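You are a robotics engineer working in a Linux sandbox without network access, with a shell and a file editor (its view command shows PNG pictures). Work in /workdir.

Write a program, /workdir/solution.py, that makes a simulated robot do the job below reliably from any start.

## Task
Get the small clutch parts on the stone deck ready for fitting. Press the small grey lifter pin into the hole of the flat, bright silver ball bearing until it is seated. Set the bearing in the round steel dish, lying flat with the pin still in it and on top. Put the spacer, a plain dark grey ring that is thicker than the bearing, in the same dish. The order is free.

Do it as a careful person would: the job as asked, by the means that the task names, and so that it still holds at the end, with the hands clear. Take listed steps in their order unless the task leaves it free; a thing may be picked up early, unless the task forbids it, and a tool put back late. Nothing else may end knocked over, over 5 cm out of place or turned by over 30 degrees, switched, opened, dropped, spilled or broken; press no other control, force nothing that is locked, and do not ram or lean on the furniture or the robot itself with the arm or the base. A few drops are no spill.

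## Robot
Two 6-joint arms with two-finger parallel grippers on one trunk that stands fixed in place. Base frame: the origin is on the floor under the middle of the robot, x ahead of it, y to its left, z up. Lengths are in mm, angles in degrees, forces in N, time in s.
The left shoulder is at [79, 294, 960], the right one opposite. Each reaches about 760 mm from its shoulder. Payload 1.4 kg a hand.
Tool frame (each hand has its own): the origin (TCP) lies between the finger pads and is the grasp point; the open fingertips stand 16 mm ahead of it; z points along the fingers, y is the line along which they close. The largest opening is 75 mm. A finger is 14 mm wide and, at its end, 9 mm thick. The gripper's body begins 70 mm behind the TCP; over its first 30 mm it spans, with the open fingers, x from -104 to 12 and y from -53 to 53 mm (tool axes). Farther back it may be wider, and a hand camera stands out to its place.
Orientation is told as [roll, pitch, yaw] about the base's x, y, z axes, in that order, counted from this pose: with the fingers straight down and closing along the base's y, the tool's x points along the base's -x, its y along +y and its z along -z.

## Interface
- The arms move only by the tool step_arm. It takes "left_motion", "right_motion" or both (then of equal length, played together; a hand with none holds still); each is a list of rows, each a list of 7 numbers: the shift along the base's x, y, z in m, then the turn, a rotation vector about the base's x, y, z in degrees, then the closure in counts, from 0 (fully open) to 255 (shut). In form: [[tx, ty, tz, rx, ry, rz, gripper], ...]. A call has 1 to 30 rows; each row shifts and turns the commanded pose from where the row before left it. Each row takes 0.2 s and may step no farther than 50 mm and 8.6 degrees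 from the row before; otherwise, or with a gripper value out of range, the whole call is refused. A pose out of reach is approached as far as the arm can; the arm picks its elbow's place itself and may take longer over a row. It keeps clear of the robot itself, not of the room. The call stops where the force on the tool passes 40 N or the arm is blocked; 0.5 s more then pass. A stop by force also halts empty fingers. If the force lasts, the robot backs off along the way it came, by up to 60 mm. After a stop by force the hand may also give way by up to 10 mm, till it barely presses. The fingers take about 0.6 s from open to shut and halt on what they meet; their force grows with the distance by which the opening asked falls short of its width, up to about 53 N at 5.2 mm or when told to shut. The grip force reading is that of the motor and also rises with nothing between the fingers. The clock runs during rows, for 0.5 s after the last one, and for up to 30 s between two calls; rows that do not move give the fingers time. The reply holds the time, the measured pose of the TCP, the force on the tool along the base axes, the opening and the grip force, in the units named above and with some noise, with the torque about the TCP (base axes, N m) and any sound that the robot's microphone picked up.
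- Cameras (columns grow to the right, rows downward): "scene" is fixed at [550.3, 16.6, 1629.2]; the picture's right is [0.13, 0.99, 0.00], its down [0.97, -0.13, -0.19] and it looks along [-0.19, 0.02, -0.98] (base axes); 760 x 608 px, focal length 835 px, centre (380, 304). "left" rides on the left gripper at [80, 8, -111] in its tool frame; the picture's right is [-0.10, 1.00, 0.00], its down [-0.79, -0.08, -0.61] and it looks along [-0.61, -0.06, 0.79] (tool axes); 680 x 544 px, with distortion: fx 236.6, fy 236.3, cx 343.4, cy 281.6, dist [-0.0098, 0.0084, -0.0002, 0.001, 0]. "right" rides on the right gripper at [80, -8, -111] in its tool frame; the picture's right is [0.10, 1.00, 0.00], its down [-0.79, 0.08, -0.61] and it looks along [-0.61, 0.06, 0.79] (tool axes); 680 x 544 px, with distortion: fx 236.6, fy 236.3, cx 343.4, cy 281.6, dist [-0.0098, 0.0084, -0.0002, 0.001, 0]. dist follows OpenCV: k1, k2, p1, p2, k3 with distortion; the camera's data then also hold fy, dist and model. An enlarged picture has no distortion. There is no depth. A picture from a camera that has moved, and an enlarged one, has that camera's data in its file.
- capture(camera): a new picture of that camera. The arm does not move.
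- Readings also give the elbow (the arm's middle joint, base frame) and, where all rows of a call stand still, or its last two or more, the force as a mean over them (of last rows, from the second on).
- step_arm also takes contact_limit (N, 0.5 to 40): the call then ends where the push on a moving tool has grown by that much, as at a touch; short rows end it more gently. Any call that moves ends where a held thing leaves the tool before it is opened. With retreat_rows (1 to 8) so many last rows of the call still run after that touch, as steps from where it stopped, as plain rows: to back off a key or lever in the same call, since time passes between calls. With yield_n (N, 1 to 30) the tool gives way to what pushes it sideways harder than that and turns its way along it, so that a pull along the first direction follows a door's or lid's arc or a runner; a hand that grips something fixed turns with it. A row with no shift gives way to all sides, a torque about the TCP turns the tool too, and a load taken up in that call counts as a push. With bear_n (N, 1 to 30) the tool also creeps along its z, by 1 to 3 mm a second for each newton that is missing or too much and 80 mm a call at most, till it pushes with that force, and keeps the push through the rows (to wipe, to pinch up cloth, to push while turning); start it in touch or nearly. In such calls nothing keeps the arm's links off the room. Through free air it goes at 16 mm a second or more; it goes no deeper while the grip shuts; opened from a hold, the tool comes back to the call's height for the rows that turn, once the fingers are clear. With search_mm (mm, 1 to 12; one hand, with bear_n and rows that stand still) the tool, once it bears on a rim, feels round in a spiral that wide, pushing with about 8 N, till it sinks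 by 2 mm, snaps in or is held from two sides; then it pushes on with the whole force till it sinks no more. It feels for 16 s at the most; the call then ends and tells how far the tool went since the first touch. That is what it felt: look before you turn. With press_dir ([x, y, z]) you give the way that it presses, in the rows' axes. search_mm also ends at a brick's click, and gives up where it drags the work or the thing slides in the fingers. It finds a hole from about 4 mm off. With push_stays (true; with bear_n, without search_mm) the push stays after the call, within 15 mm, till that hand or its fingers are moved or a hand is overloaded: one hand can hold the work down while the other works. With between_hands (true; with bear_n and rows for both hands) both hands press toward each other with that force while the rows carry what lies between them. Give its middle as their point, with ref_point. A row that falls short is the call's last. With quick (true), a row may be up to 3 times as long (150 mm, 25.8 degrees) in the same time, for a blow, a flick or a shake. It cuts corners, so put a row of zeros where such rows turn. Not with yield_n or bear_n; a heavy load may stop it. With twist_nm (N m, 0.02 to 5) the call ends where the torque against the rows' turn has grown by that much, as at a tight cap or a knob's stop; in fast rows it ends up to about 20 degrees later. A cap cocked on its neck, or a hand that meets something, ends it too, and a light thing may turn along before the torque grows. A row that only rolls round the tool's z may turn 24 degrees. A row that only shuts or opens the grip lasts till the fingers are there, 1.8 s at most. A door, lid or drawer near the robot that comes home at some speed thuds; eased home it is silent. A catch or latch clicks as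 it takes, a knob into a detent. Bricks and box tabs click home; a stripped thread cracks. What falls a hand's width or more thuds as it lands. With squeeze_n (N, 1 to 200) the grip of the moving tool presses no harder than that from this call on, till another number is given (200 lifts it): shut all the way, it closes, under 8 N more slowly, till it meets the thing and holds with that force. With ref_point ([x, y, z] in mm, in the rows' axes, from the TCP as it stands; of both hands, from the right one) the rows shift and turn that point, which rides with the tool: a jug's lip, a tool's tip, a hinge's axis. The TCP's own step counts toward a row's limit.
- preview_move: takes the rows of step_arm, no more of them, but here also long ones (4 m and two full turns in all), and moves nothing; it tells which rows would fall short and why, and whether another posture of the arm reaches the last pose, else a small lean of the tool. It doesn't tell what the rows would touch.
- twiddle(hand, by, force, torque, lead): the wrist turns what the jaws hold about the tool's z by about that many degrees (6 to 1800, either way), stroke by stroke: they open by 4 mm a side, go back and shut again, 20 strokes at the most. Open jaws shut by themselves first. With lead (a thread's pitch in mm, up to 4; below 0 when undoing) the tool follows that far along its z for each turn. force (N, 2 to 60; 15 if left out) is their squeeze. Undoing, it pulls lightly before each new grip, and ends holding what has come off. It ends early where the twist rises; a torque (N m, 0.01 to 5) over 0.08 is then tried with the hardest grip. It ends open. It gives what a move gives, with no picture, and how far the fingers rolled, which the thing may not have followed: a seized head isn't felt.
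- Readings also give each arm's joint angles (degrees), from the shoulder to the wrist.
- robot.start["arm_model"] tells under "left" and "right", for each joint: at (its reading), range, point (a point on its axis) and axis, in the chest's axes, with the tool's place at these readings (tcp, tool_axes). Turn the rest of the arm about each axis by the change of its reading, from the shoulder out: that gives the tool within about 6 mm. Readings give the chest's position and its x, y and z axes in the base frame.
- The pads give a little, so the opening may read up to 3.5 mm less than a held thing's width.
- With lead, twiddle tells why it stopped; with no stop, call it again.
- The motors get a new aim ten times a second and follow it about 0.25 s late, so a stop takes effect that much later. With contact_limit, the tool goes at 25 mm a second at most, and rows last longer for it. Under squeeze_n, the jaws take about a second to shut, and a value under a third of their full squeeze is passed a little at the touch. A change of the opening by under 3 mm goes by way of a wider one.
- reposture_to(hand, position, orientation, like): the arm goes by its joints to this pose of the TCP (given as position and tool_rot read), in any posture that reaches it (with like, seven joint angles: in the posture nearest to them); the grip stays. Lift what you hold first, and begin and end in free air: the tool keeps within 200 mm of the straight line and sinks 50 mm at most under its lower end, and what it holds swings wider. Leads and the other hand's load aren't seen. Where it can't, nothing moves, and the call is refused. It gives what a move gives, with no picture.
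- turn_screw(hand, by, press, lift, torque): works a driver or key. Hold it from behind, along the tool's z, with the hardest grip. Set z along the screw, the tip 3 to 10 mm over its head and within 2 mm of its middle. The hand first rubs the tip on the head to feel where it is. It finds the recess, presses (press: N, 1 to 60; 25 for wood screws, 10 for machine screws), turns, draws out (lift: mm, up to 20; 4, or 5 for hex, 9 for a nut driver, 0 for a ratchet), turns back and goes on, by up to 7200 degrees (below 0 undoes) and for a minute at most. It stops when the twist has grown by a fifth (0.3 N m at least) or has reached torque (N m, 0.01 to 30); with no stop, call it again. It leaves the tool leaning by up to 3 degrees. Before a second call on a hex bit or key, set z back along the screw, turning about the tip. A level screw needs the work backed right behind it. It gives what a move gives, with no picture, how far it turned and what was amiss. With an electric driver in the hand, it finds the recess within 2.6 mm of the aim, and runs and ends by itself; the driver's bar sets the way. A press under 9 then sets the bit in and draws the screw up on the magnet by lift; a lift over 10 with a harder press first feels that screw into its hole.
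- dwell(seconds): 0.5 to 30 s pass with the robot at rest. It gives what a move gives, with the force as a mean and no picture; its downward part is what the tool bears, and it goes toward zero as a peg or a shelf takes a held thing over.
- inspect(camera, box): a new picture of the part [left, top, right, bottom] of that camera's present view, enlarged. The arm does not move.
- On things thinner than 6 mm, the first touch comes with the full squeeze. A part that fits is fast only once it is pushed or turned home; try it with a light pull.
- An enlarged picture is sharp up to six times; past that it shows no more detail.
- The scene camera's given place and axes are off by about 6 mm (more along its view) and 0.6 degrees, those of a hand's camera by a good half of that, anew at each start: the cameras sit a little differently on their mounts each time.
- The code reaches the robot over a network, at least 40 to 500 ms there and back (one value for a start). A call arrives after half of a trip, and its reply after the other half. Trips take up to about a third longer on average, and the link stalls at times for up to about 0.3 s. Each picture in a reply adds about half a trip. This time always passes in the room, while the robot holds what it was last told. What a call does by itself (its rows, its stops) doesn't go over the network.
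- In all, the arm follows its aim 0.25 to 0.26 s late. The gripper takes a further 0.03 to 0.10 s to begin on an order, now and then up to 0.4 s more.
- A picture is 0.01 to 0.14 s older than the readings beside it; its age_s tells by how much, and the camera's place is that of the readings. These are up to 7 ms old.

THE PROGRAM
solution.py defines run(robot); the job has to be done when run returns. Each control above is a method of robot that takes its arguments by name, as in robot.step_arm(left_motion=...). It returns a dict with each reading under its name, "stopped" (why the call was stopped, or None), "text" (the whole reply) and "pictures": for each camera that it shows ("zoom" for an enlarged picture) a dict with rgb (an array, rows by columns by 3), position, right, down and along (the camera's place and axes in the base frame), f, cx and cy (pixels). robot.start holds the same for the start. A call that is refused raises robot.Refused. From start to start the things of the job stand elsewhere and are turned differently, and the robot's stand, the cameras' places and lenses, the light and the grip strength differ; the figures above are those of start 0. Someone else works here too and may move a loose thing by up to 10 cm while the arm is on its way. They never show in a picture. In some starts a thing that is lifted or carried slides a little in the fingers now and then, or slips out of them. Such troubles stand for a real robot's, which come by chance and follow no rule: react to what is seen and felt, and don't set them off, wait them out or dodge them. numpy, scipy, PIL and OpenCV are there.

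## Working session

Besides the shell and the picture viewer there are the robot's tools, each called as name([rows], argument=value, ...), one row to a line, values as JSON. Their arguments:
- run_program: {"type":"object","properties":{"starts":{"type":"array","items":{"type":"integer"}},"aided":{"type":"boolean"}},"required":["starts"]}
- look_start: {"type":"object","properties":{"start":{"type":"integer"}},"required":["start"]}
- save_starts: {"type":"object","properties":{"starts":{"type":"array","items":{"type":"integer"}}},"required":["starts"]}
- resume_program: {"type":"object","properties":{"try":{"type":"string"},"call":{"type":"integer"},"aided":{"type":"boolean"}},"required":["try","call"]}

Start 0 reads:
t: 0.0
left_position: [340.0, 198.8, 953.0]
left_tool_rot: [0.6, 0.5, 0.0]
left_wrist_force: [-1.2, 0.4, 0.0]
left_torque: [0.02, -0.01, 0.03]
left_finger_gap: 75.4
left_finger_force: 0.1
left_joint angles: [17.5, 15.6, 0.0, 93.0, 72.1, 90.4, 17.5]
left_elbow: [147.1, 275.2, 1213.9]
right_position: [303.3, -136.6, 1013.1]
right_tool_rot: [0.6, -0.1, 0.0]
right_wrist_force: [0.2, 0.4, -0.4]
right_torque: [-0.01, -0.02, 0.0]
right_finger_gap: 75.1
right_finger_force: 0.1
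right_joint angles: [29.4, 13.0, 0.0, 82.5, 84.1, 89.5, 29.3]
right_elbow: [129.1, -261.1, 1217.3]
chest position: [-0.0, -0.1, 959.9]
chest axes: [[1.0, -0.0002, 0.0], [0.0002, 1.0, 0.0], [0.0, 0.0, 1.0]]
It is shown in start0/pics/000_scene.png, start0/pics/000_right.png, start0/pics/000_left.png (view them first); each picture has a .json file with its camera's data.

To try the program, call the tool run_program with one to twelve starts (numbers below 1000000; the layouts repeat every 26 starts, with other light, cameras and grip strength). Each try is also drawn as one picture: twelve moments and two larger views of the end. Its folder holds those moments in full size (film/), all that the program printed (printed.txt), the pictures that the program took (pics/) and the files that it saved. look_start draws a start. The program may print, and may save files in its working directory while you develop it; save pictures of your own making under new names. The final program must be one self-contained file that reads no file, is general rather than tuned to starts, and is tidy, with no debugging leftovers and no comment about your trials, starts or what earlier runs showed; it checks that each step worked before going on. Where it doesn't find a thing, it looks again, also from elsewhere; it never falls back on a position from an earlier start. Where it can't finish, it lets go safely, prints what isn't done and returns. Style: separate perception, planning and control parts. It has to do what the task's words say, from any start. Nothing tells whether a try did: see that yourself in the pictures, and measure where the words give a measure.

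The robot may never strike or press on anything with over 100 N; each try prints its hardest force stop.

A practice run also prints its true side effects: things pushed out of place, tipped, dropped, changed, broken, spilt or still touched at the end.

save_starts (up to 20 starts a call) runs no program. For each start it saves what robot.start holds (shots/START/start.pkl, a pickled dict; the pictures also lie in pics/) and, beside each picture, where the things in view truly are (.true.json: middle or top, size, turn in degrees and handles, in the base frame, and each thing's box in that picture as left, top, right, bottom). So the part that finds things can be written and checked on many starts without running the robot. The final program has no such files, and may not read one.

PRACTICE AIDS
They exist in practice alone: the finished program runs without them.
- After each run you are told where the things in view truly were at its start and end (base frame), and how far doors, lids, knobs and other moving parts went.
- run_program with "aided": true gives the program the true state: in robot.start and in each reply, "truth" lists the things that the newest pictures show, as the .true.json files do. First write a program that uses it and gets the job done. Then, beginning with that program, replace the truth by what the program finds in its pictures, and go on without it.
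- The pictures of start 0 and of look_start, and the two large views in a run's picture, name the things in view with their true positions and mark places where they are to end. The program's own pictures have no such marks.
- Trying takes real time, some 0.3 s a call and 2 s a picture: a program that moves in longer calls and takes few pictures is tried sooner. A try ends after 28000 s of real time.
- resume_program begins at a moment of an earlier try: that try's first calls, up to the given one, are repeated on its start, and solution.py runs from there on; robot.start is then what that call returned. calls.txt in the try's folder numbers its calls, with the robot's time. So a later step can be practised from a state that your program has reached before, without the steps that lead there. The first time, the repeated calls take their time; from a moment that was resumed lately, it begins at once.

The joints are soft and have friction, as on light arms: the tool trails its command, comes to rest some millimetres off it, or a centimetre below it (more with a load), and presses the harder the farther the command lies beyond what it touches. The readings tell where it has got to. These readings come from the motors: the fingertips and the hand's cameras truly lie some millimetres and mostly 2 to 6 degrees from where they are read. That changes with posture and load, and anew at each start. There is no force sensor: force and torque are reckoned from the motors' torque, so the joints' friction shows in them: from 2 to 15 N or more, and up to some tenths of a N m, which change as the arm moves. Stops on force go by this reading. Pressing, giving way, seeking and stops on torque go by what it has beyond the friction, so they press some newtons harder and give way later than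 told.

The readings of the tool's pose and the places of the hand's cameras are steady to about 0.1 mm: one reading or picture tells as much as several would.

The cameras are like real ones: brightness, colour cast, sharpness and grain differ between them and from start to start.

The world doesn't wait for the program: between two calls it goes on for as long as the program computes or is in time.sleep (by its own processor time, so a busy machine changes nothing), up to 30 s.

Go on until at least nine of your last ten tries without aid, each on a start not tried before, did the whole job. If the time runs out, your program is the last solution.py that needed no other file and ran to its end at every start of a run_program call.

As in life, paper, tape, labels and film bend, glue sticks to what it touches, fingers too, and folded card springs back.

```bash
cd /workdir; ls -laR . | head -50; cat start0/pics/*.json; nproc; free -g; python3 -V
```

```text
.:
total 16
drwxr-xr-x  4 agent agent 4096 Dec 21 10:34 .
drwxr-xr-x 22 root  root  4096 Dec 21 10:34 ..
drwxr-xr-x  2 agent agent 4096 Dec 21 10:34 pics
drwxr-xr-x  3 agent agent 4096 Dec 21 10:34 start0

./pics:
total 8
drwxr-xr-x 2 agent agent 4096 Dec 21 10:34 .
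drwxr-xr-x 4 agent agent 4096 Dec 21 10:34 ..

./start0:
total 12
drwxr-xr-x 3 agent agent 4096 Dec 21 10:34 .
drwxr-xr-x 4 agent agent 4096 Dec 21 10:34 ..
drwxr-xr-x 2 agent agent 4096 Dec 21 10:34 pics

./start0/pics:
total 1436
drwxr-xr-x 2 agent agent   4096 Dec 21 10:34 .
drwxr-xr-x 3 agent agent   4096 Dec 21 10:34 ..
-rw-r--r-- 1 agent agent    274 Jan  1  1970 000_left.json
-rw-r--r-- 1 agent agent 431340 Jan  1  1970 000_left.png
-rw-r--r-- 1 agent agent    275 Jan  1  1970 000_right.json
-rw-r--r-- 1 agent agent 456340 Jan  1  1970 000_right.png
-rw-r--r-- 1 agent agent    192 Jan  1  1970 000_scene.json
-rw-r--r-- 1 agent agent 555635 Jan  1  1970 000_scene.png
{"position": [260.7, 205.1, 1064.2], "right": [0.0987, 0.9951, 0.0088], "down": [0.7929, -0.084, 0.6035], "along": [0.6014, -0.0525, -0.7972], "f": 236.6, "cx": 343.4, "cy": 281.6, "fy": 236.3, "dist": [-0.0098, 0.0084, -0.0002, 0.001, 0], "model": "radial", "age_s": 0.024}{"position": [222.8, -145.2, 1123.6], "right": [-0.0973, 0.9952, 0.0102], "down": [0.7861, 0.0706, 0.6141], "along": [0.6103, 0.0678, -0.7892], "f": 236.6, "cx": 343.4, "cy": 281.6, "fy": 236.3, "dist": [-0.0098, 0.0084, -0.0002, 0.001, 0], "model": "radial", "age_s": 0.043}{"position": [550.3, 16.6, 1629.2], "right": [0.1296, 0.9916, 0.0], "down": [0.9732, -0.1272, -0.1916], "along": [-0.19, 0.0248, -0.9815], "f": 835.2, "cx": 380.0, "cy": 304.0, "age_s": 0.015}2
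               total        used        free      shared  buff/cache   available
Mem:               3           0           3           0           0           3
Swap:              0           0           0
Python 3.13.15
```

View /workdir/start0/pics/000_scene.png

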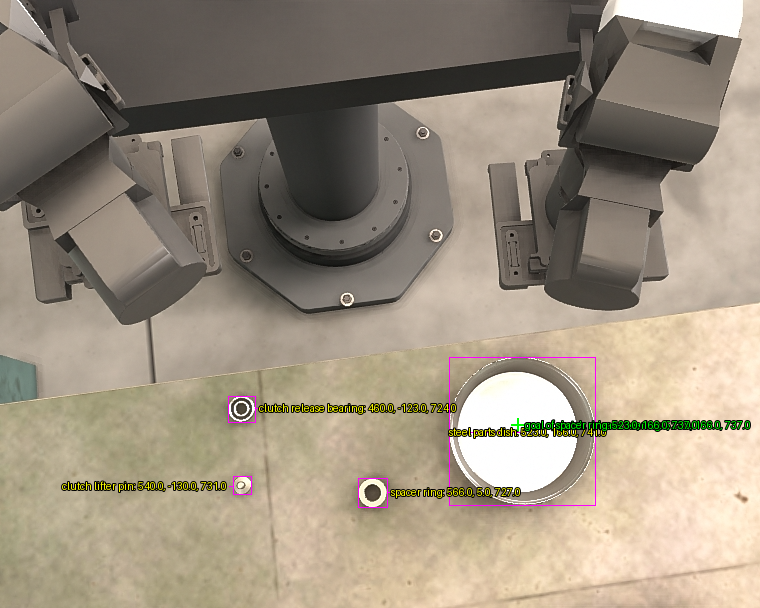

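View /workdir/start0/pics/000_right.png

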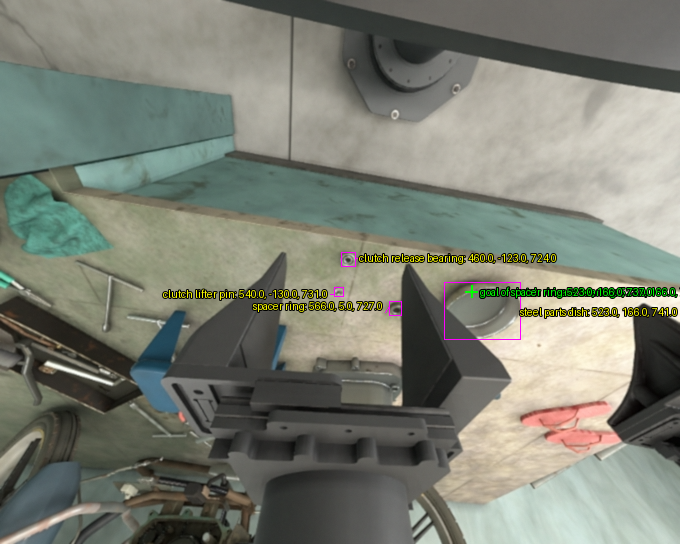

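View /workdir/start0/pics/000_left.png

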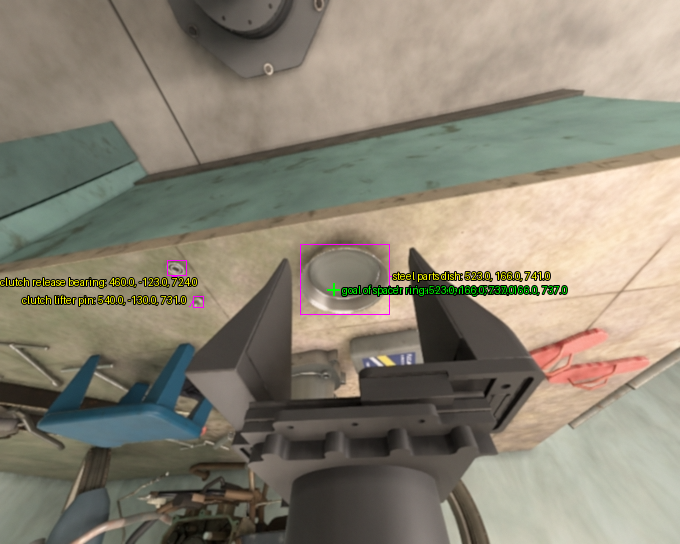

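save_starts(starts=[0,1,2,3,4,5,6,7,8,9,10,11,12,13,14,15,16,17,18,19])

```text
shots/0: start.pkl, pics/000_scene.true.json, pics/000_right.true.json, pics/000_left.true.json
shots/1: start.pkl, pics/000_scene.true.json, pics/000_right.true.json, pics/000_left.true.json
shots/2: start.pkl, pics/000_scene.true.json, pics/000_right.true.json, pics/000_left.true.json
shots/3: start.pkl, pics/000_scene.true.json, pics/000_right.true.json, pics/000_left.true.json
shots/4: start.pkl, pics/000_scene.true.json, pics/000_right.true.json, pics/000_left.true.json
shots/5: start.pkl, pics/000_scene.true.json, pics/000_right.true.json, pics/000_left.true.json
shots/6: start.pkl, pics/000_scene.true.json, pics/000_right.true.json, pics/000_left.true.json
shots/7: start.pkl, pics/000_scene.true.json, pics/000_right.true.json, pics/000_left.true.json
shots/8: start.pkl, pics/000_scene.true.json, pics/000_right.true.json, pics/000_left.true.json
shots/9: start.pkl, pics/000_scene.true.json, pics/000_right.true.json, pics/000_left.true.json
shots/10: start.pkl, pics/000_scene.true.json, pics/000_right.true.json, pics/000_left.true.json
shots/11: start.pkl, pics/000_scene.true.json, pics/000_right.true.json, pics/000_left.true.json
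shots/12: start.pkl, pics/000_scene.true.json, pics/000_right.true.json, pics/000_left.true.json
shots/13: start.pkl, pics/000_scene.true.json, pics/000_right.true.json, pics/000_left.true.json
shots/14: start.pkl, pics/000_scene.true.json, pics/000_right.true.json, pics/000_left.true.json
shots/15: start.pkl, pics/000_scene.true.json, pics/000_right.true.json, pics/000_left.true.json
shots/16: start.pkl, pics/000_scene.true.json, pics/000_right.true.json, pics/000_left.true.json
shots/17: start.pkl, pics/000_scene.true.json, pics/000_right.true.json, pics/000_left.true.json
shots/18: start.pkl, pics/000_scene.true.json, pics/000_right.true.json, pics/000_left.true.json
shots/19: start.pkl, pics/000_scene.true.json, pics/000_right.true.json, pics/000_left.true.json
```

save_starts(starts=[20,21,22,23,24,25,26,27,28,29,30,31,32,33,34,35,36,37,38,39])

```text
shots/20: start.pkl, pics/000_scene.true.json, pics/000_right.true.json, pics/000_left.true.json
shots/21: start.pkl, pics/000_scene.true.json, pics/000_right.true.json, pics/000_left.true.json
shots/22: start.pkl, pics/000_scene.true.json, pics/000_right.true.json, pics/000_left.true.json
shots/23: start.pkl, pics/000_scene.true.json, pics/000_right.true.json, pics/000_left.true.json
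shots/24: start.pkl, pics/000_scene.true.json, pics/000_right.true.json, pics/000_left.true.json
shots/25: start.pkl, pics/000_scene.true.json, pics/000_right.true.json, pics/000_left.true.json
shots/26: start.pkl, pics/000_scene.true.json, pics/000_right.true.json, pics/000_left.true.json
shots/27: start.pkl, pics/000_scene.true.json, pics/000_right.true.json, pics/000_left.true.json
shots/28: start.pkl, pics/000_scene.true.json, pics/000_right.true.json, pics/000_left.true.json
shots/29: start.pkl, pics/000_scene.true.json, pics/000_right.true.json, pics/000_left.true.json
shots/30: start.pkl, pics/000_scene.true.json, pics/000_right.true.json, pics/000_left.true.json
shots/31: start.pkl, pics/000_scene.true.json, pics/000_right.true.json, pics/000_left.true.json
shots/32: start.pkl, pics/000_scene.true.json, pics/000_right.true.json, pics/000_left.true.json
shots/33: start.pkl, pics/000_scene.true.json, pics/000_right.true.json, pics/000_left.true.json
shots/34: start.pkl, pics/000_scene.true.json, pics/000_right.true.json, pics/000_left.true.json
shots/35: start.pkl, pics/000_scene.true.json, pics/000_right.true.json, pics/000_left.true.json
shots/36: start.pkl, pics/000_scene.true.json, pics/000_right.true.json, pics/000_left.true.json
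shots/37: start.pkl, pics/000_scene.true.json, pics/000_right.true.json, pics/000_left.true.json
shots/38: start.pkl, pics/000_scene.true.json, pics/000_right.true.json, pics/000_left.true.json
shots/39: start.pkl, pics/000_scene.true.json, pics/000_right.true.json, pics/000_left.true.json
```

```bash
cd /workdir; ls -R shots/0; cat shots/0/pics/*.true.json; python3 -c "
import pickle,pprint
s=pickle.load(open('shots/0/start.pkl','rb'))
for k,v in s.items():
    if k=='pictures':
        for c,p in v.items(): print(c,{a:(b if a!='rgb' else b.shape) for a,b in p.items()})
    else: print(k,':',v)
"; pip list 2>/dev/null
```

```text
shots/0:
pics
start.pkl

shots/0/pics:
000_left.json
000_left.png
000_left.true.json
000_right.json
000_right.png
000_right.true.json
000_scene.json
000_scene.png
000_scene.true.json
{"time_s": 0.0, "things": [{"name": "clutch release bearing", "centre": [460.0, -123.0, 724.0], "size": [28.0, 26.0, 8.0], "yaw": -48.0, "tilt": 0, "foot_top_z": [720.0, 728.0], "box": [167, 260, 186, 275]}, {"name": "steel parts dish", "centre": [523.0, 166.0, 741.0], "size": [150.0, 146.0, 42.0], "yaw": -120.0, "tilt": 0, "foot_top_z": [720.0, 762.0], "box": [300, 244, 389, 314]}, {"name": "spacer ring", "centre": [566.0, 5.0, 727.0], "size": [30.0, 26.0, 14.0], "yaw": -31.0, "tilt": 0, "foot_top_z": [720.0, 734.0]}, {"name": "clutch lifter pin", "centre": [540.0, -130.0, 731.0], "size": [19.0, 19.0, 22.0], "yaw": -90.0, "tilt": 0, "foot_top_z": [720.0, 742.0], "box": [193, 296, 203, 307]}]}{"time_s": 0.0, "things": [{"name": "clutch release bearing", "centre": [460.0, -123.0, 724.0], "size": [28.0, 26.0, 8.0], "yaw": -48.0, "tilt": 0, "foot_top_z": [720.0, 728.0], "box": [341, 252, 355, 266]}, {"name": "steel parts dish", "centre": [523.0, 166.0, 741.0], "size":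 [150.0, 146.0, 42.0], "yaw": -120.0, "tilt": 0, "foot_top_z": [720.0, 762.0], "box": [444, 282, 520, 339]}, {"name": "spacer ring", "centre": [566.0, 5.0, 727.0], "size": [30.0, 26.0, 14.0], "yaw": -31.0, "tilt": 0, "foot_top_z": [720.0, 734.0], "box": [389, 301, 401, 315]}, {"name": "clutch lifter pin", "centre": [540.0, -130.0, 731.0], "size": [19.0, 19.0, 22.0], "yaw": -90.0, "tilt": 0, "foot_top_z": [720.0, 742.0], "box": [334, 287, 343, 296]}]}{"time_s": 0.0, "things": [{"name": "clutch release bearing", "centre": [460.0, -123.0, 724.0], "size": [28.0, 26.0, 8.0], "yaw": -48.0, "tilt": 0, "foot_top_z": [720.0, 728.0], "box": [228, 396, 255, 422]}, {"name": "steel parts dish", "centre": [523.0, 166.0, 741.0], "size": [150.0, 146.0, 42.0], "yaw": -120.0, "tilt": 0, "foot_top_z": [720.0, 762.0], "box": [449, 357, 595, 505]}, {"name": "spacer ring", "centre": [566.0, 5.0, 727.0], "size": [30.0, 26.0, 14.0], "yaw": -31.0, "tilt": 0, "foot_top_z": [720.0, 734.0], "box": [358, 478, 387, 507]}, {"name": "clutch lifter pin", "centre": [540.0, -130.0, 731.0], "size": [19.0, 19.0, 22.0], "yaw": -90.0, "tilt": 0, "foot_top_z": [720.0, 742.0], "box": [233, 476, 251, 494]}]}stopped : None
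text : t: 0.0
left_position: [340.0, 198.8, 953.0]
left_tool_rot: [0.6, 0.5, 0.0]
left_wrist_force: [-1.2, 0.4, 0.0]
left_torque: [0.02, -0.01, 0.03]
left_finger_gap: 75.4
left_finger_force: 0.1
left_joint angles: [17.5, 15.6, 0.0, 93.0, 72.1, 90.4, 17.5]
left_elbow: [147.1, 275.2, 1213.9]
right_position: [303.3, -136.6, 1013.1]
right_tool_rot: [0.6, -0.1, 0.0]
right_wrist_force: [0.2, 0.4, -0.4]
right_torque: [-0.01, -0.02, 0.0]
right_finger_gap: 75.1
right_finger_force: 0.1
right_joint angles: [29.4, 13.0, 0.0, 82.5, 84.1, 89.5, 29.3]
right_elbow: [129.1, -261.1, 1217.3]
chest position: [-0.0, -0.1, 959.9]
chest axes: [[1.0, -0.0002, 0.0], [0.0002, 1.0, 0.0], [0.0, 0.0, 1.0]]
t : 0.0
left_position : [340.0, 198.8, 953.0]
left_tool_rot : [0.6, 0.5, 0.0]
left_wrist_force : [-1.2, 0.4, 0.0]
left_torque : [0.02, -0.01, 0.03]
left_finger_gap : 75.4
left_finger_force : 0.1
left_joint angles : [17.5, 15.6, 0.0, 93.0, 72.1, 90.4, 17.5]
left_elbow : [147.1, 275.2, 1213.9]
right_position : [303.3, -136.6, 1013.1]
right_tool_rot : [0.6, -0.1, 0.0]
right_wrist_force : [0.2, 0.4, -0.4]
right_torque : [-0.01, -0.02, 0.0]
right_finger_gap : 75.1
right_finger_force : 0.1
right_joint angles : [29.4, 13.0, 0.0, 82.5, 84.1, 89.5, 29.3]
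right_elbow : [129.1, -261.1, 1217.3]
chest position : [-0.0, -0.1, 959.9]
chest axes : [[1.0, -0.0002, 0.0], [0.0002, 1.0, 0.0], [0.0, 0.0, 1.0]]
scene {'position': array([ 550.3,   16.6, 1629.2]), 'right': array([0.1296, 0.9916, 0.    ]), 'down': array([ 0.9732, -0.1272, -0.1916]), 'along': array([-0.19  ,  0.0248, -0.9815]), 'f': 835.2, 'cx': 380.0, 'cy': 304.0, 'age_s': 0.015, 'rgb': (608, 760, 3)}
right {'position': array([ 222.8, -145.2, 1123.6]), 'right': array([-0.0973,  0.9952,  0.0102]), 'down': array([0.7861, 0.0706, 0.6141]), 'along': array([ 0.6103,  0.0678, -0.7892]), 'f': 236.6, 'cx': 343.4, 'cy': 281.6, 'fy': 236.3, 'dist': array([-0.0098,  0.0084, -0.0002,  0.001 ,  0.    ]), 'model': 'radial', 'age_s': 0.043, 'rgb': (544, 680, 3)}
left {'position': array([ 260.7,  205.1, 1064.2]), 'right': array([0.0987, 0.9951, 0.0088]), 'down': array([ 0.7929, -0.084 ,  0.6035]), 'along': array([ 0.6014, -0.0525, -0.7972]), 'f': 236.6, 'cx': 343.4, 'cy': 281.6, 'fy': 236.3, 'dist': array([-0.0098,  0.0084, -0.0002,  0.001 ,  0.    ]), 'model': 'radial', 'age_s': 0.024, 'rgb': (544, 680, 3)}
arm_model : {'left': {'at': [17.51, 15.59, 0.0, 93.0, 72.08, 90.4, 17.52], 'range': [[-148.0, 173.0], [-88.0, 118.0], [0.0, 0.0], [2.0, 175.0], [-88.0, 88.0], [2.0, 178.0], [-118.0, 118.0]], 'point': [[60.0, 300.0, -40.9], [79.1, 294.0, 0.0], [79.1, 294.0, 0.0], [146.7, 272.6, 254.3], [386.4, 197.0, 233.0], [423.3, 185.4, 158.6], [385.3, 197.6, 123.7]], 'axis': [[0.0, 0.0, -1.0], [0.3009, 0.9536, 0.0], [0.0, 0.0, 0.0], [0.3009, 0.9536, 0.0], [0.3009, 0.9536, 0.0], [0.9536, -0.3009, -0.0118], [0.0092, -0.0102, 0.9999]], 'slides': [False, False, False, False, False, False, False], 'tcp': [340.1, 198.9, -6.9], 'tool_axes': [[-1.0, -0.0001, 0.0092], [0.0, 0.9999, 0.0102], [-0.0092, 0.0102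, -0.9999]]}, 'right': {'at': [29.4, 13.02, 0.0, 82.52, 84.08, 89.52, 29.34], 'range': [[-148.0, 173.0], [-88.0, 118.0], [0.0, 0.0], [2.0, 175.0], [-88.0, 88.0], [2.0, 178.0], [-118.0, 118.0]], 'point': [[60.0, -300.0, -40.9], [77.4, -290.2, 0.0], [77.4, -290.2, 0.0], [129.2, -261.0, 257.2], [346.7, -138.4, 293.3], [381.6, -118.8, 219.6], [347.2, -137.8, 184.0]], 'axis': [[0.0, 0.0, 1.0], [-0.4909, 0.8712, 0.0], [0.0, 0.0, 0.0], [-0.4909, 0.8712, 0.0], [-0.4909, 0.8712, 0.0], [-0.8712, -0.4909, -0.0067], [0.0017, 0.0106, -0.9999]], 'slides': [False, False, False, False, False, False, False], 'tcp': [303.4, -136.5, 52.9], 'tool_axes': [[-1.0, -0.001, -0.0017], [-0.0011, 0.9999, 0.0106], [0.0017, 0.0106, -0.9999]]}}
```

```bash
cd /workdir; cat > tab.py <<'E'
import json,pickle,numpy as np
for s in range(40):
    st=pickle.load(open(f'shots/{s}/start.pkl','rb'))
    T={}
    for c in ('left','right','scene'):
        for t in json.load(open(f'shots/{s}/pics/000_{c}.true.json'))['things']:
            T.setdefault(t['name'],t)
            if c=='scene': T[t['name']]['sb']='box' in t
    p=st['pictures']['scene']
    print(s,' | '.join(f"{n.split()[-1]} {[int(v) for v in t['centre']]} {[int(v) for v in t['size']]} {t['tilt']} {'' if t.get('sb') else 'HID'}" for n,t in sorted(T.items())), p['position'], p['f'], st['chest position'])
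E
python3 tab.py; python3 -c "
import cv2,scipy,numpy,PIL;print(cv2.__version__,scipy.__version__,numpy.__version__)"; python3 -c "import torch" ; python3 -c "import sklearn"; python3 -c "import matplotlib"; python3 -c "import numba"; which gcc g++ cc
python3 - <<'E'
import pickle,numpy as np,cv2
for k in range(2):
    ims=[]
    for s in range(k*12,k*12+12):
        im=pickle.load(open(f'/workdir/shots/{s}/start.pkl','rb'))['pictures']['scene']['rgb']
        im=cv2.resize(im,(500,400),interpolation=cv2.INTER_AREA); cv2.putText(im,str(s),(5,20),0,0.7,(255,255,0),2); ims.append(im)
    M=np.vstack([np.hstack(ims[i*4:i*4+4]) for i in range(3)])
    cv2.imwrite(f'/workdir/pics/m{k}.png',M[...,::-1])
E
```

```text
0 pin [540, -130, 731] [19, 19, 22] 0  | bearing [460, -123, 724] [28, 26, 8] 0  | ring [566, 5, 727] [30, 26, 14] 0  | dish [523, 166, 741] [150, 146, 42] 0  [ 550.3   16.6 1629.2] 835.2 [-0.0, -0.1, 959.9]
1 pin [540, -180, 731] [19, 19, 22] 0  | bearing [543, 22, 724] [28, 26, 8] 0  | ring [641, -33, 727] [30, 26, 14] 0  | dish [574, 180, 741] [150, 146, 42] 0  [ 634.1   32.6 1655.3] 835.2 [0.1, -0.0, 960.0]
4.12.0 1.16.1 2.3.5Traceback (most recent call last):
  File "/workdir/tab.py", line 10, in <module>
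    print(s,' | '.join(f"{n.split()[-1]} {[int(v) for v in t['centre']]} {[int(v) for v in t['size']]} {t['tilt']} {'' if t.get('sb') else 'HID'}" for n,t in sorted(T.items())), p['position'], p['f'], st['chest position'])
            ~~~~~~~~~~^^^^^^^^^^^^^^^^^^^^^^^^^^^^^^^^^^^^^^^^^^^^^^^^^^^^^^^^^^^^^^^^^^^^^^^^^^^^^^^^^^^^^^^^^^^^^^^^^^^^^^^^^^^^^^^^^^^^^^^^^^^^^^^^^^^^^^^^^^^^^^^^^^^^^^^^^^
  File "/workdir/tab.py", line 10, in <genexpr>
    print(s,' | '.join(f"{n.split()[-1]} {[int(v) for v in t['centre']]} {[int(v) for v in t['size']]} {t['tilt']} {'' if t.get('sb') else 'HID'}" for n,t in sorted(T.items())), p['position'], p['f'], st['chest position'])
                                                                                           ~^^^^^^^^
KeyError: 'size'
Traceback (most recent call last):
  File "<string>", line 1, in <module>
    import torch
ModuleNotFoundError: No module named 'torch'
Traceback (most recent call last):
  File "<string>", line 1, in <module>
    import sklearn
ModuleNotFoundError: No module named 'sklearn'
Traceback (most recent call last):
  File "<string>", line 1, in <module>
    import matplotlib
ModuleNotFoundError: No module named 'matplotlib'
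Traceback (most recent call last):
  File "<string>", line 1, in <module>
    import numba
ModuleNotFoundError: No module named 'numba'
which: no gcc in (/usr/local/sbin:/usr/local/bin:/usr/sbin:/usr/bin:/sbin:/bin)
which: no g++ in (/usr/local/sbin:/usr/local/bin:/usr/sbin:/usr/bin:/sbin:/bin)
which: no cc in (/usr/local/sbin:/usr/local/bin:/usr/sbin:/usr/bin:/sbin:/bin)
```

View /workdir/pics/m0.png

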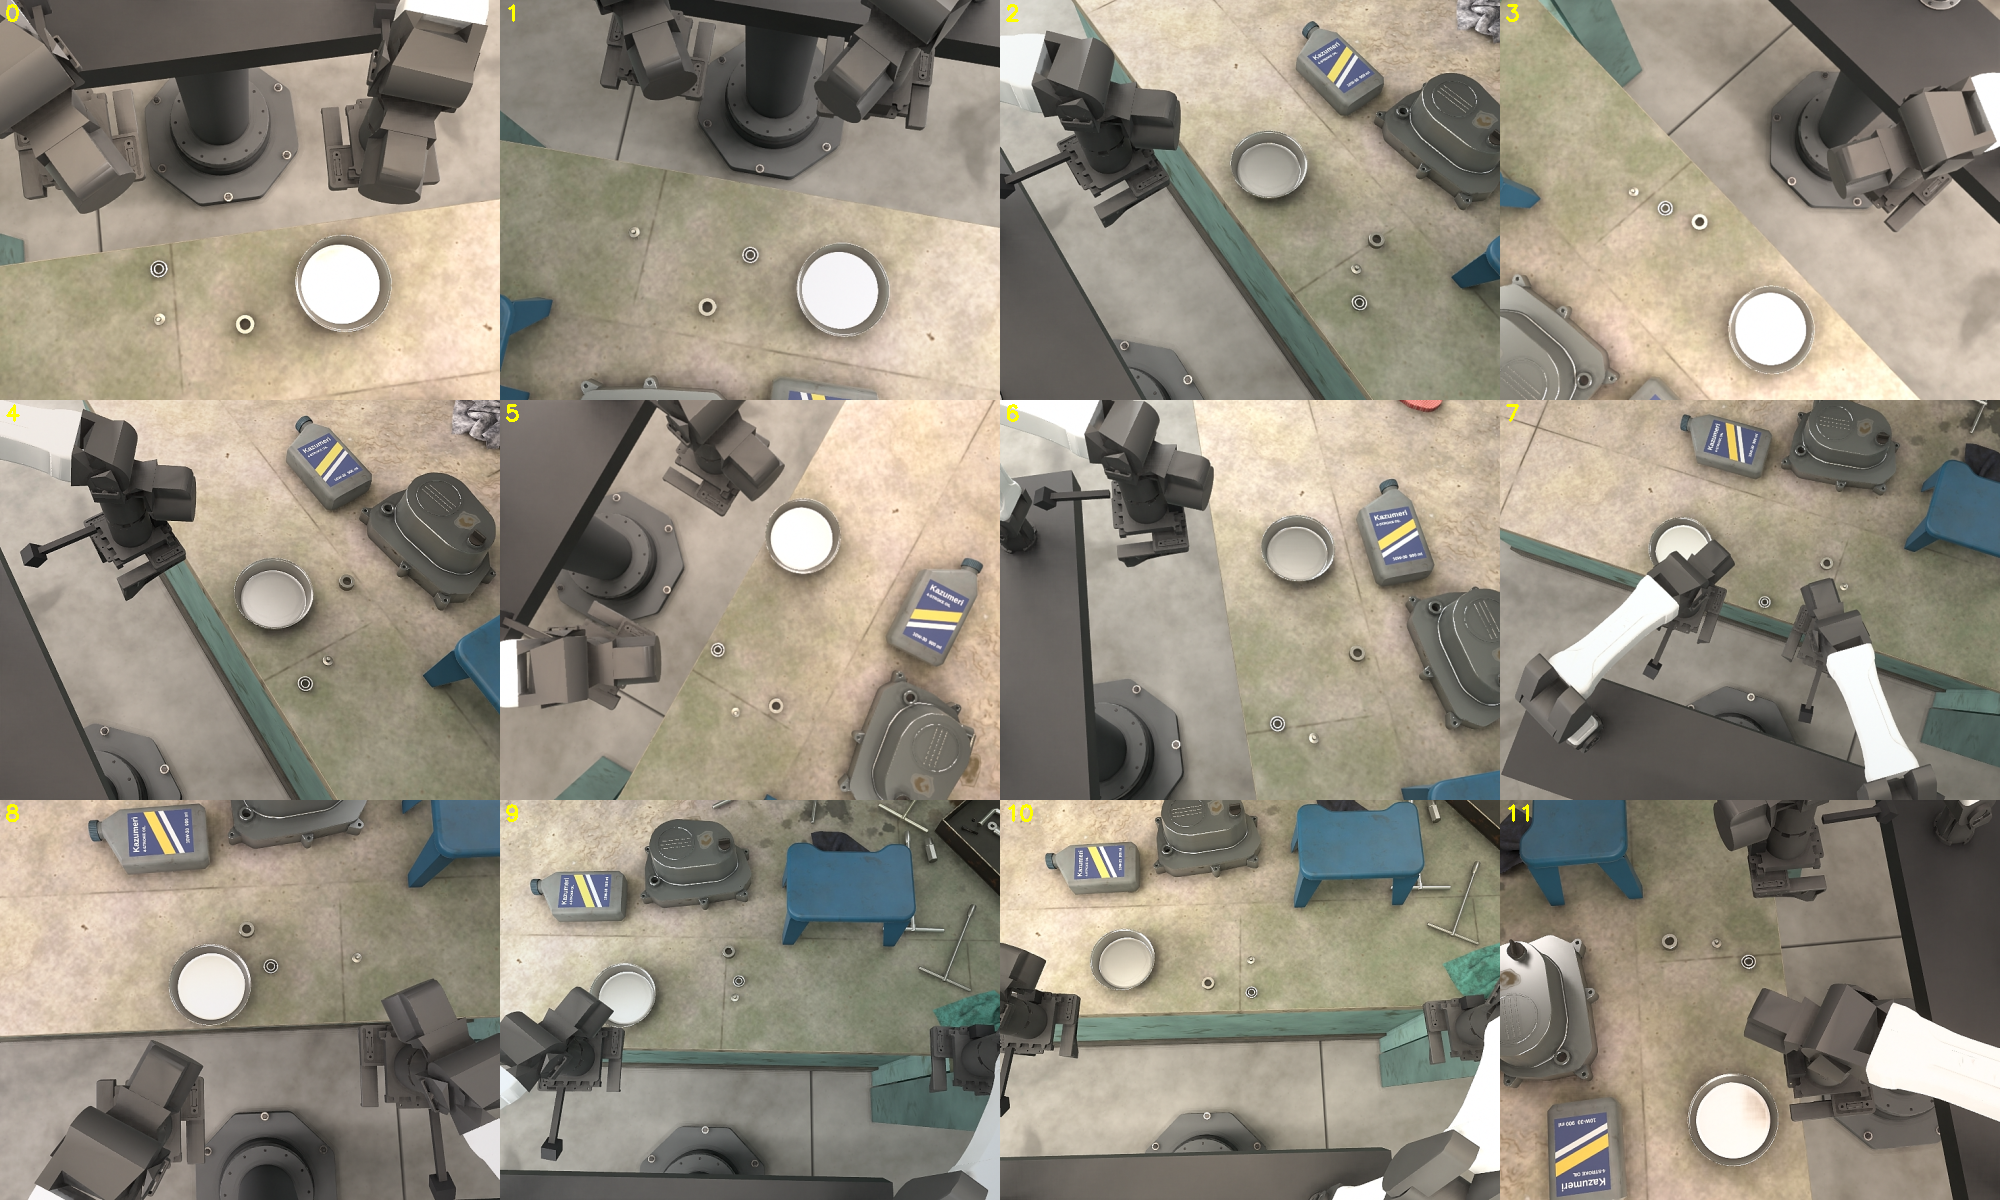

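View /workdir/pics/m1.png

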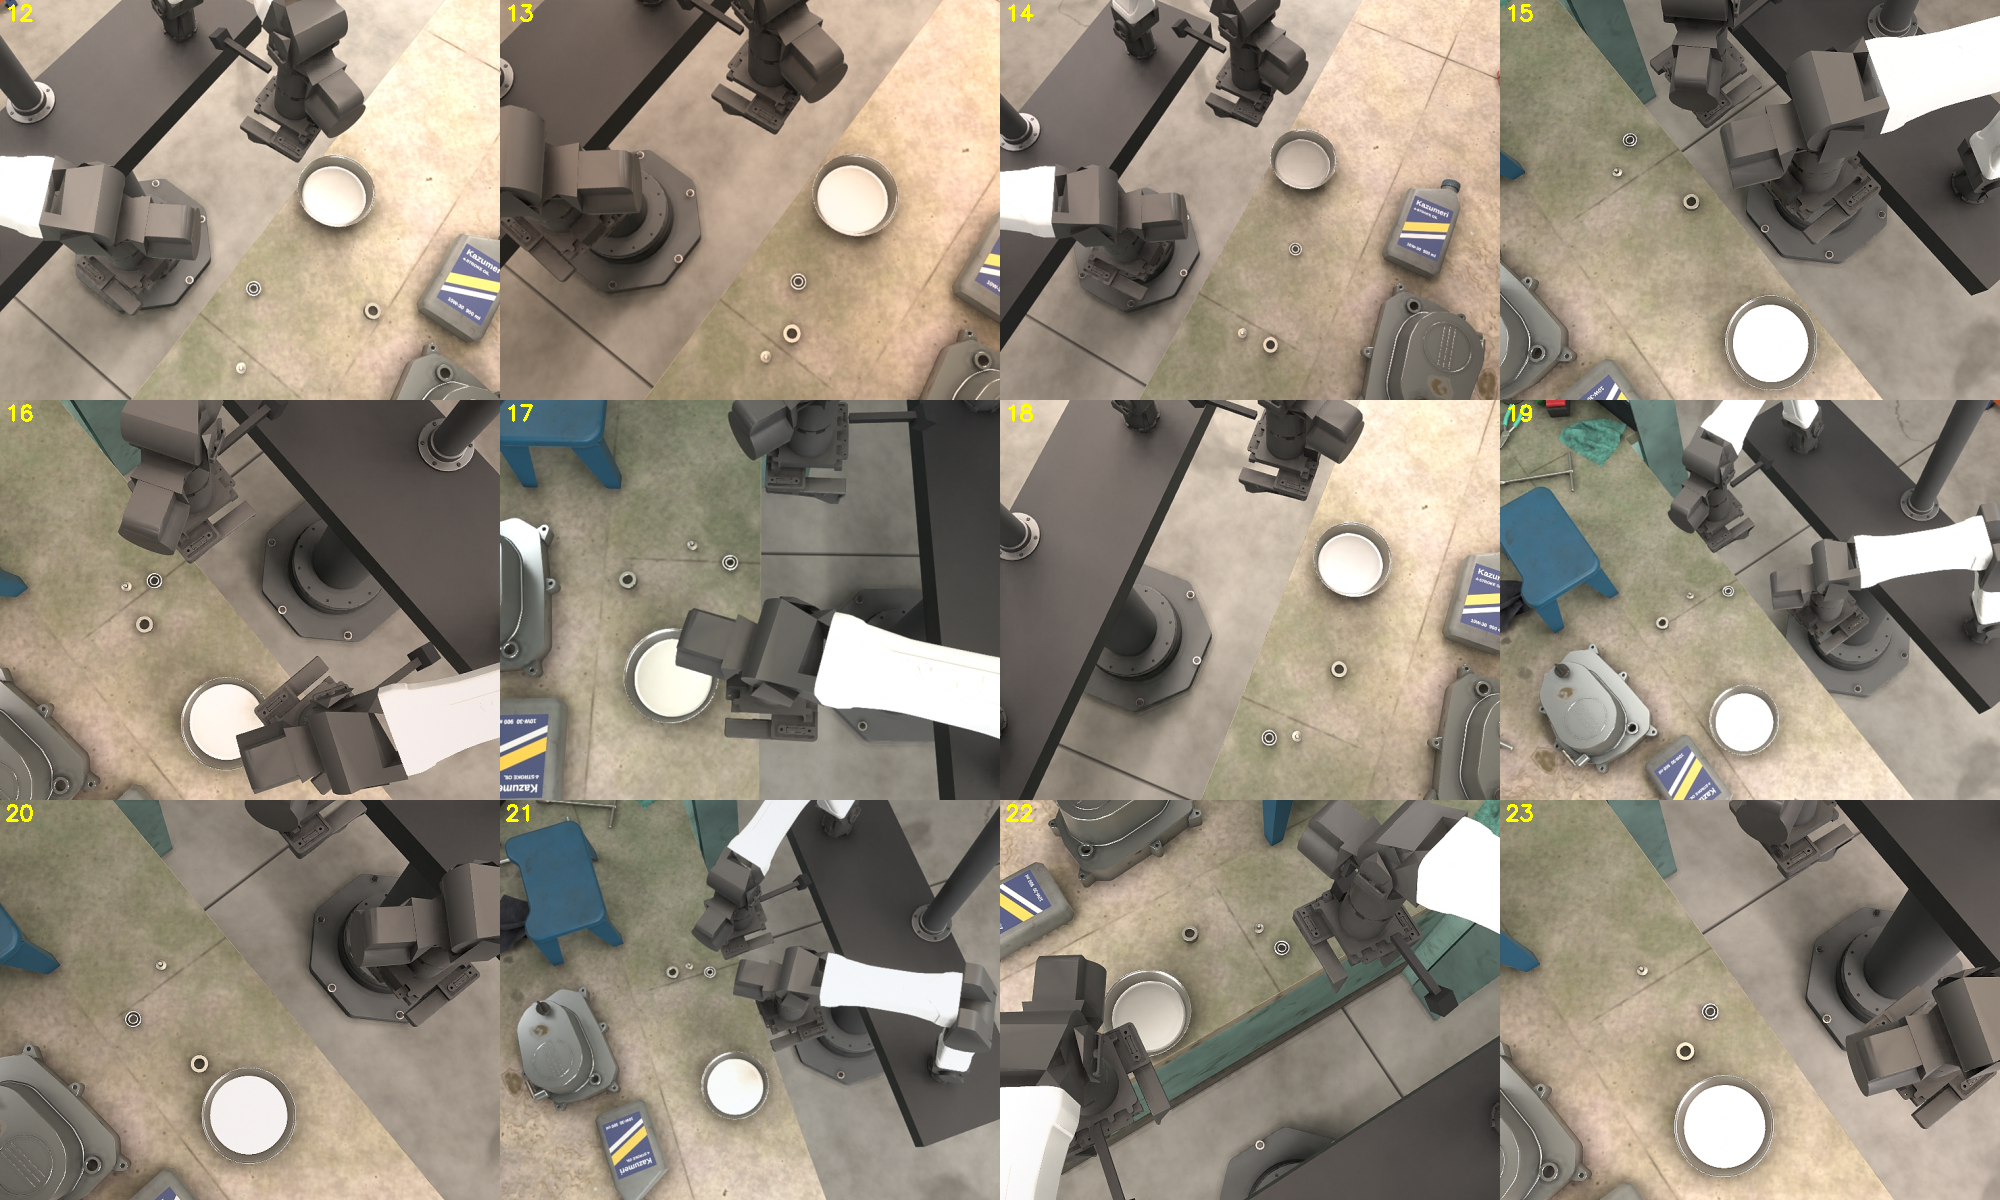

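```bash
cd /workdir; cat shots/2/pics/000_scene.true.json; echo; cat > tab.py <<'E'
import json,pickle,numpy as np
for s in range(28):
    st=pickle.load(open(f'shots/{s}/start.pkl','rb'))
    T={}
    for c in ('left','right','scene'):
        for t in json.load(open(f'shots/{s}/pics/000_{c}.true.json'))['things']:
            if 'size' in t: T.setdefault(t['name'],t)
    p=st['pictures']['scene']
    print(s,'|'.join(f"{n.split()[-1]} {[int(v) for v in t['centre']]}" for n,t in sorted(T.items())), p['position'].round(), [int(v) for v in st['left_position']],[int(v) for v in st['right_position']], int(st['left_tool_rot'][2]),int(st['right_tool_rot'][2]), set((tuple(t['size']),t['tilt']) for t in T.values()) if s%13==0 else '')
E
python3 tab.py
```

```text
{"time_s": 0.0, "things": [{"name": "clutch release bearing", "centre": [555.0, -182.0, 724.0], "size": [28.0, 26.0, 8.0], "yaw": -68.0, "tilt": 0, "foot_top_z": [720.0, 728.0], "box": [534, 449, 558, 473]}, {"name": "steel parts dish", "centre": [576.0, 130.0, 741.0], "size": [150.0, 146.0, 42.0], "yaw": -91.0, "tilt": 0, "foot_top_z": [720.0, 762.0], "box": [351, 198, 467, 303]}, {"name": "spacer ring", "centre": [658.0, -107.0, 727.0], "size": [30.0, 26.0, 14.0], "yaw": -56.0, "tilt": 0, "foot_top_z": [720.0, 734.0], "box": [559, 352, 585, 378]}, {"name": "rag", "centre": [540.0, -689.0, 727.0], "corners": [[621.0, -737.0, 723.0], [570.0, -590.0, 721.0], [443.0, -671.0, 724.0], [553.0, -752.0, 731.0]], "top_z": 748.0}]}
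0 pin [540, -130, 731]|bearing [460, -123, 724]|ring [566, 5, 727]|dish [523, 166, 741] [ 550.   17. 1629.] [340, 198, 953] [303, -136, 1013] 0 0 {((19.0, 19.0, 22.0), 0), ((150.0, 146.0, 42.0), 0), ((28.0, 26.0, 8.0), 0), ((30.0, 26.0, 14.0), 0)}
1 pin [540, -180, 731]|bearing [543, 22, 724]|ring [641, -33, 727]|dish [574, 180, 741] [ 634.   33. 1655.] [305, 134, 995] [308, -128, 976] 0 0 
2 bearing [555, -182, 724]|ring [658, -107, 727]|dish [576, 130, 741] [ 251. -291. 1707.] [252, 104, 1012] [261, -466, 989] 0 0 
3 bearing [568, -66, 724]|ring [539, -2, 727]|dish [577, 228, 741] [ 573.  155. 1750.] [286, 168, 996] [286, -425, 951] 0 0 
4 pin [590, -130, 731]|bearing [531, -145, 724]|ring [715, -13, 727]|dish [569, 28, 741] [ 288. -349. 1684.] [319, 92, 954] [315, -534, 953] 0 0 
5 pin [590, -130, 731]|bearing [496, -39, 724]|ring [654, -78, 727]|dish [532, 243, 741] [ 526.   47. 1678.] [329, 216, 980] [319, -95, 954] 0 0 
6 bearing [479, -93, 724]|ring [656, 14, 727]|dish [582, 243, 741] [ 410. -241. 1760.] [280, 179, 1001] [288, -424, 1011] 0 0 
7 pin [540, -130, 731]|bearing [446, 38, 724]|ring [581, -74, 727]|dish [501, 264, 741] [ 244.    6. 2013.] [295, 155, 977] [319, -90, 953] 0 0 
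8 pin [590, -180, 731]|bearing [581, -16, 724]|ring [654, 27, 727]|dish [546, 98, 741] [ 418.   20. 1606.] [299, 149, 985] [353, -172, 953] 0 0 
9 T-wrench [686, -665, 727]|pin [540, -130, 731]|bearing [581, -138, 724]|ring [653, -112, 727]|dish [534, 123, 741] [ 281. -172. 1731.] [318, 102, 953] [326, -523, 954] 0 0 
10 bearing [511, -179, 724]|ring [535, -77, 727]|dish [590, 119, 741] [ 253. -176. 1728.] [352, 180, 954] [325, -528, 954] 0 0 
11 pin [490, -180, 731]|bearing [434, -138, 724]|ring [578, -191, 727]|dish [488, 148, 741] [ 471.  218. 1667.] [315, 108, 954] [342, -190, 953] 0 0 
12 pin [540, -130, 731]|bearing [473, -5, 724]|ring [671, 93, 727]|dish [489, 239, 741] [ 574. -145. 1616.] [348, 186, 953] [316, -106, 953] 0 0 
13 pin [590, -80, 731]|bearing [562, 54, 724]|ring [603, -24, 727]|dish [555, 233, 741] [ 568.  -84. 1602.] [339, 201, 953] [262, -73, 996] 0 0 {((19.0, 19.0, 22.0), 0), ((150.0, 146.0, 42.0), 0), ((28.0, 26.0, 8.0), 0), ((30.0, 26.0, 14.0), 0)}
14 pin [540, -130, 731]|bearing [560, 77, 724]|ring [600, -124, 727]|dish [487, 266, 741] [ 591. -180. 1638.] [329, 220, 953] [311, -116, 953] 0 0 
15 pin [490, -130, 731]|bearing [434, -171, 724]|ring [416, 4, 727]|dish [459, 288, 741] [ 511.  298. 1649.] [282, 178, 1022] [271, -39, 953] 0 0 
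16 pin [490, -180, 731]|bearing [446, -157, 724]|bottle [732, 198, 748]|ring [507, -106, 727]|dish [502, 114, 741] [ 424.   67. 1619.] [354, 174, 954] [303, -132, 974] 0 0 
17 pin [540, -80, 731]|bearing [473, -49, 724]|ring [648, -13, 727]|dish [561, 154, 741] [ 445.  289. 1622.] [371, 201, 953] [321, -92, 954] 0 0 
18 bearing [494, -151, 724]|ring [570, 13, 727]|dish [521, 217, 741] [ 466. -165. 1756.] [323, 222, 989] [281, -432, 978] 0 0 
19 pin [490, -180, 731]|bearing [409, -135, 724]|ring [583, -159, 727]|dish [563, 144, 741] [ 678.  333. 1952.] [315, 113, 986] [354, -171, 953] 0 0 
20 pin [590, -180, 731]|bearing [684, -135, 724]|ring [643, -4, 727]|dish [631, 112, 741] [ 611.   93. 1652.] [321, 94, 953] [301, -142, 994] 0 0 
21 pin [490, -130, 731]|bearing [448, -99, 724]|ring [533, -127, 727]|dish [478, 182, 741] [ 479.  335. 1987.] [307, 127, 999] [324, -77, 953] 0 0 
22 pin [540, -180, 731]|bearing [487, -196, 724]|ring [594, -67, 727]|dish [495, 68, 741] [ 227.   43. 1589.] [302, 142, 993] [333, -208, 953] 0 0 
23 pin [590, -180, 731]|bearing [536, -56, 724]|ring [606, -23, 727]|dish [620, 110, 741] [ 605.  151. 1597.] [351, 181, 954] [304, -135, 953] 0 0 
24 pin [540, -130, 731]|bearing [464, 48, 724]|ring [622, 87, 727]|dish [502, 257, 741] [ 490.   56. 1655.] [317, 238, 975] [264, -63, 984] 0 0 
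25 pin [490, -180, 731]|bearing [449, -13, 724]|ring [513, -84, 727]|dish [544, 155, 741] [ 474.  140. 1995.] [311, 119, 954] [298, -150, 982] 0 0 
26 pin [540, -130, 731]|bearing [460, -123, 724]|ring [566, 5, 727]|dish [523, 166, 741] [ 492.   81. 1627.] [303, 138, 986] [354, -171, 953] 0 0 {((19.0, 19.0, 22.0), 0), ((150.0, 146.0, 42.0), 0), ((28.0, 26.0, 8.0), 0), ((30.0, 26.0, 14.0), 0)}
27 pin [540, -180, 731]|bearing [543, 22, 724]|ring [641, -33, 727]|dish [574, 180, 741] [ 606.   48. 1642.] [306, 134, 954] [257, -92, 997] 0 0 
```

```bash
cd /workdir; cat > solution.py <<'E'
import numpy as np, pickle
from scipy.spatial.transform import Rotation as Rot
def run(robot):
    st=robot.start
    print([k for k in dir(robot) if not k.startswith('_')])
    print(st.get('truth'))
    for b in ([212,455,272,515],[212,380,272,440],[342,462,402,522]):
        r=robot.inspect(camera='scene',box=b)
        z=r['pictures']['zoom']; print({k:(v if k!='rgb' else v.shape) for k,v in z.items()})
    print(r['text'])
    cmd=np.array(st['right_position'])
    def go(p,g=0,n=None):
        nonlocal cmd
        d=np.array(p)-cmd
        n=n or int(np.ceil(np.linalg.norm(d)/30))
        r=robot.step_arm(right_motion=[list(d/n/1000)+[0,0,0,g]]*n+[[0,0,0,0,0,0,g]]*2)
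        cmd=np.array(p,float)
        print(p,r['text'],list(r['pictures']))
        return r
    r=go([540,-130,850])
    r=go([540,-130,790])
    r=robot.inspect(camera='right',box=[250,200,430,344])
    z=r['pictures']['zoom']; print({k:(v if k!='rgb' else v.shape) for k,v in z.items()})
    r=go([540,-130,760])
    r=robot.inspect(camera='right',box=[280,210,400,306])
    r=go([540,-130,760],g=150,n=2)
    r=go([540,-130,800],g=0)
    r=go([460,-123,800],g=0)
    r=go([460,-123,760],g=0)
    r=robot.inspect(camera='right',box=[280,210,400,306])
    r=go([460,-123,800],g=0)
    r=go([566,5,800],g=0)
    r=go([566,5,760],g=0)
    r=robot.inspect(camera='right',box=[280,210,400,306])
    r=go([566,5,830],g=255)
    r=robot.inspect(camera='right',box=[280,210,400,306])
E
```

```text
(no output)
```

run_program(starts=[0], aided=true)

```text
start 0: the program ran to its end; ended at 24 s after 19 calls; force stops 0; side effects: none; picture: runs/003_start0/film.png
truly, at the start (base frame, mm): clutch release bearing middle [460.0, -123.0, 724.0], turned -48.0 degrees; steel parts dish middle [523.0, 166.0, 741.0], turned -120.0 degrees; spacer ring middle [566.0, 5.0, 727.0], turned -31.0 degrees; clutch lifter pin middle [540.0, -130.0, 731.0], turned -90.0 degrees
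truly, at the end (base frame, mm): clutch release bearing middle [460.0, -123.0, 724.0], turned -48.0 degrees; steel parts dish middle [523.0, 166.0, 741.0], turned -120.0 degrees; spacer ring middle [566.0, 5.0, 727.0], turned -31.0 degrees; clutch lifter pin middle [540.0, -130.0, 731.0], turned -90.0 degrees; clutch cover middle [870.0, -22.0, 781.0], turned -82.0 degrees; oil bottle middle [782.0, 248.0, 748.0], turned 2.0 degrees; low stool middle [764.0, -375.0, 800.0], turned -90.0 degrees
ue: [-0.01, 0.0, 0.01]
left_finger_gap: 75.4
left_finger_force: 0.2
left_joint angles: [17.5, 15.6, 0.0, 93.0, 72.1, 90.4, 17.5]
left_elbow: [147.1, 275.2, 1213.9]
right_position: [496.9, -38.1, 833.3]
right_tool_rot: [3.2, -4.9, -0.1]
right_wrist_force: [-3.0, -2.0, 0.1]
right_torque: [0.33, -0.62, 0.03]
right_finger_gap: 74.9
right_finger_force: 0.0
right_joint angles: [28.4, 75.9, 0.0, 16.0, 82.2, 89.5, 28.4]
right_elbow: [305.5, -171.9, 1023.4]
right hand out of reach, approached as far as the arm can: row 4 (row 4: joint 4 at its end (1 is at the shoulder); short by 11.0 mm and 0.0 degrees)
right joints allow a turn about the tool's z of: [90.0, 0.0]
chest position: [-0.0, -0.1, 959.9]
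chest axes: [[1.0, 0.0, -0.0001], [0.0, 1.0, 0.0], [0.0001, 0.0, 1.0]] []
[566, 5, 760] t: 21.1
left_position: [340.1, 199.0, 953.1]
left_tool_rot: [0.6, 0.5, 0.0]
left_wrist_force: [-0.4, 0.8, 0.1]
left_mean force: [0.28, 0.38, 0.04]
left_torque: [-0.02, 0.0, 0.02]
left_finger_gap: 75.4
left_finger_force: 0.0
left_joint angles: [17.5, 15.6, 0.0, 93.0, 72.1, 90.4, 17.5]
left_elbow: [147.1, 275.2, 1213.9]
right_position: [478.0, -48.4, 788.7]
right_tool_rot: [0.5, 0.0, 0.0]
right_wrist_force: [8.2, 4.4, -0.2]
right_mean force: [3.98, 1.7, -0.02]
right_torque: [-0.01, 0.05, 0.02]
right_finger_gap: 74.9
right_finger_force: 0.1
right_joint angles: [28.4, 73.3, 0.0, 31.9, 74.5, 89.5, 28.4]
right_elbow: [299.4, -172.0, 1034.9]
right joints allow a turn about the tool's z of: [90.0, -150.0]
chest position: [-0.0, -0.1, 959.9]
chest axes: [[1.0, 0.0, 0.0], [0.0, 1.0, 0.0], [0.0, 0.0, 1.0]] []
[566, 5, 830] t: 23.1
left_position: [340.1, 199.0, 953.1]
left_tool_rot: [0.6, 0.5, 0.0]
left_wrist_force: [-0.4, 0.7, 0.2]
left_torque: [-0.01, 0.0, 0.01]
left_finger_gap: 75.4
left_finger_force: 0.0
left_joint angles: [17.5, 15.6, 0.0, 93.0, 72.1, 90.4, 17.5]
left_elbow: [147.1, 275.2, 1213.9]
right_position: [508.9, -31.2, 844.8]
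right_tool_rot: [5.1, -8.4, -0.3]
right_wrist_force: [-5.2, -2.7, -2.6]
right_torque: [0.61, -1.03, 0.02]
right_finger_gap: 0.1
right_finger_force: 38.5
right_joint angles: [28.5, 73.4, 0.0, 18.4, 78.4, 89.5, 28.4]
right_elbow: [299.4, -172.0, 1034.9]
right hand out of reach, approached as far as the arm can: row 3 (row 3: joint 4 at its end (1 is at the shoulder); short by 13.0 mm and 0.0 degrees)
right joints allow a turn about the tool's z of: [90.0, 0.0]
chest position: [-0.0, -0.1, 959.9]
chest axes: [[1.0, 0.0, 0.0], [0.0, 1.0, 0.0], [0.0, 0.0, 1.0]] []
```

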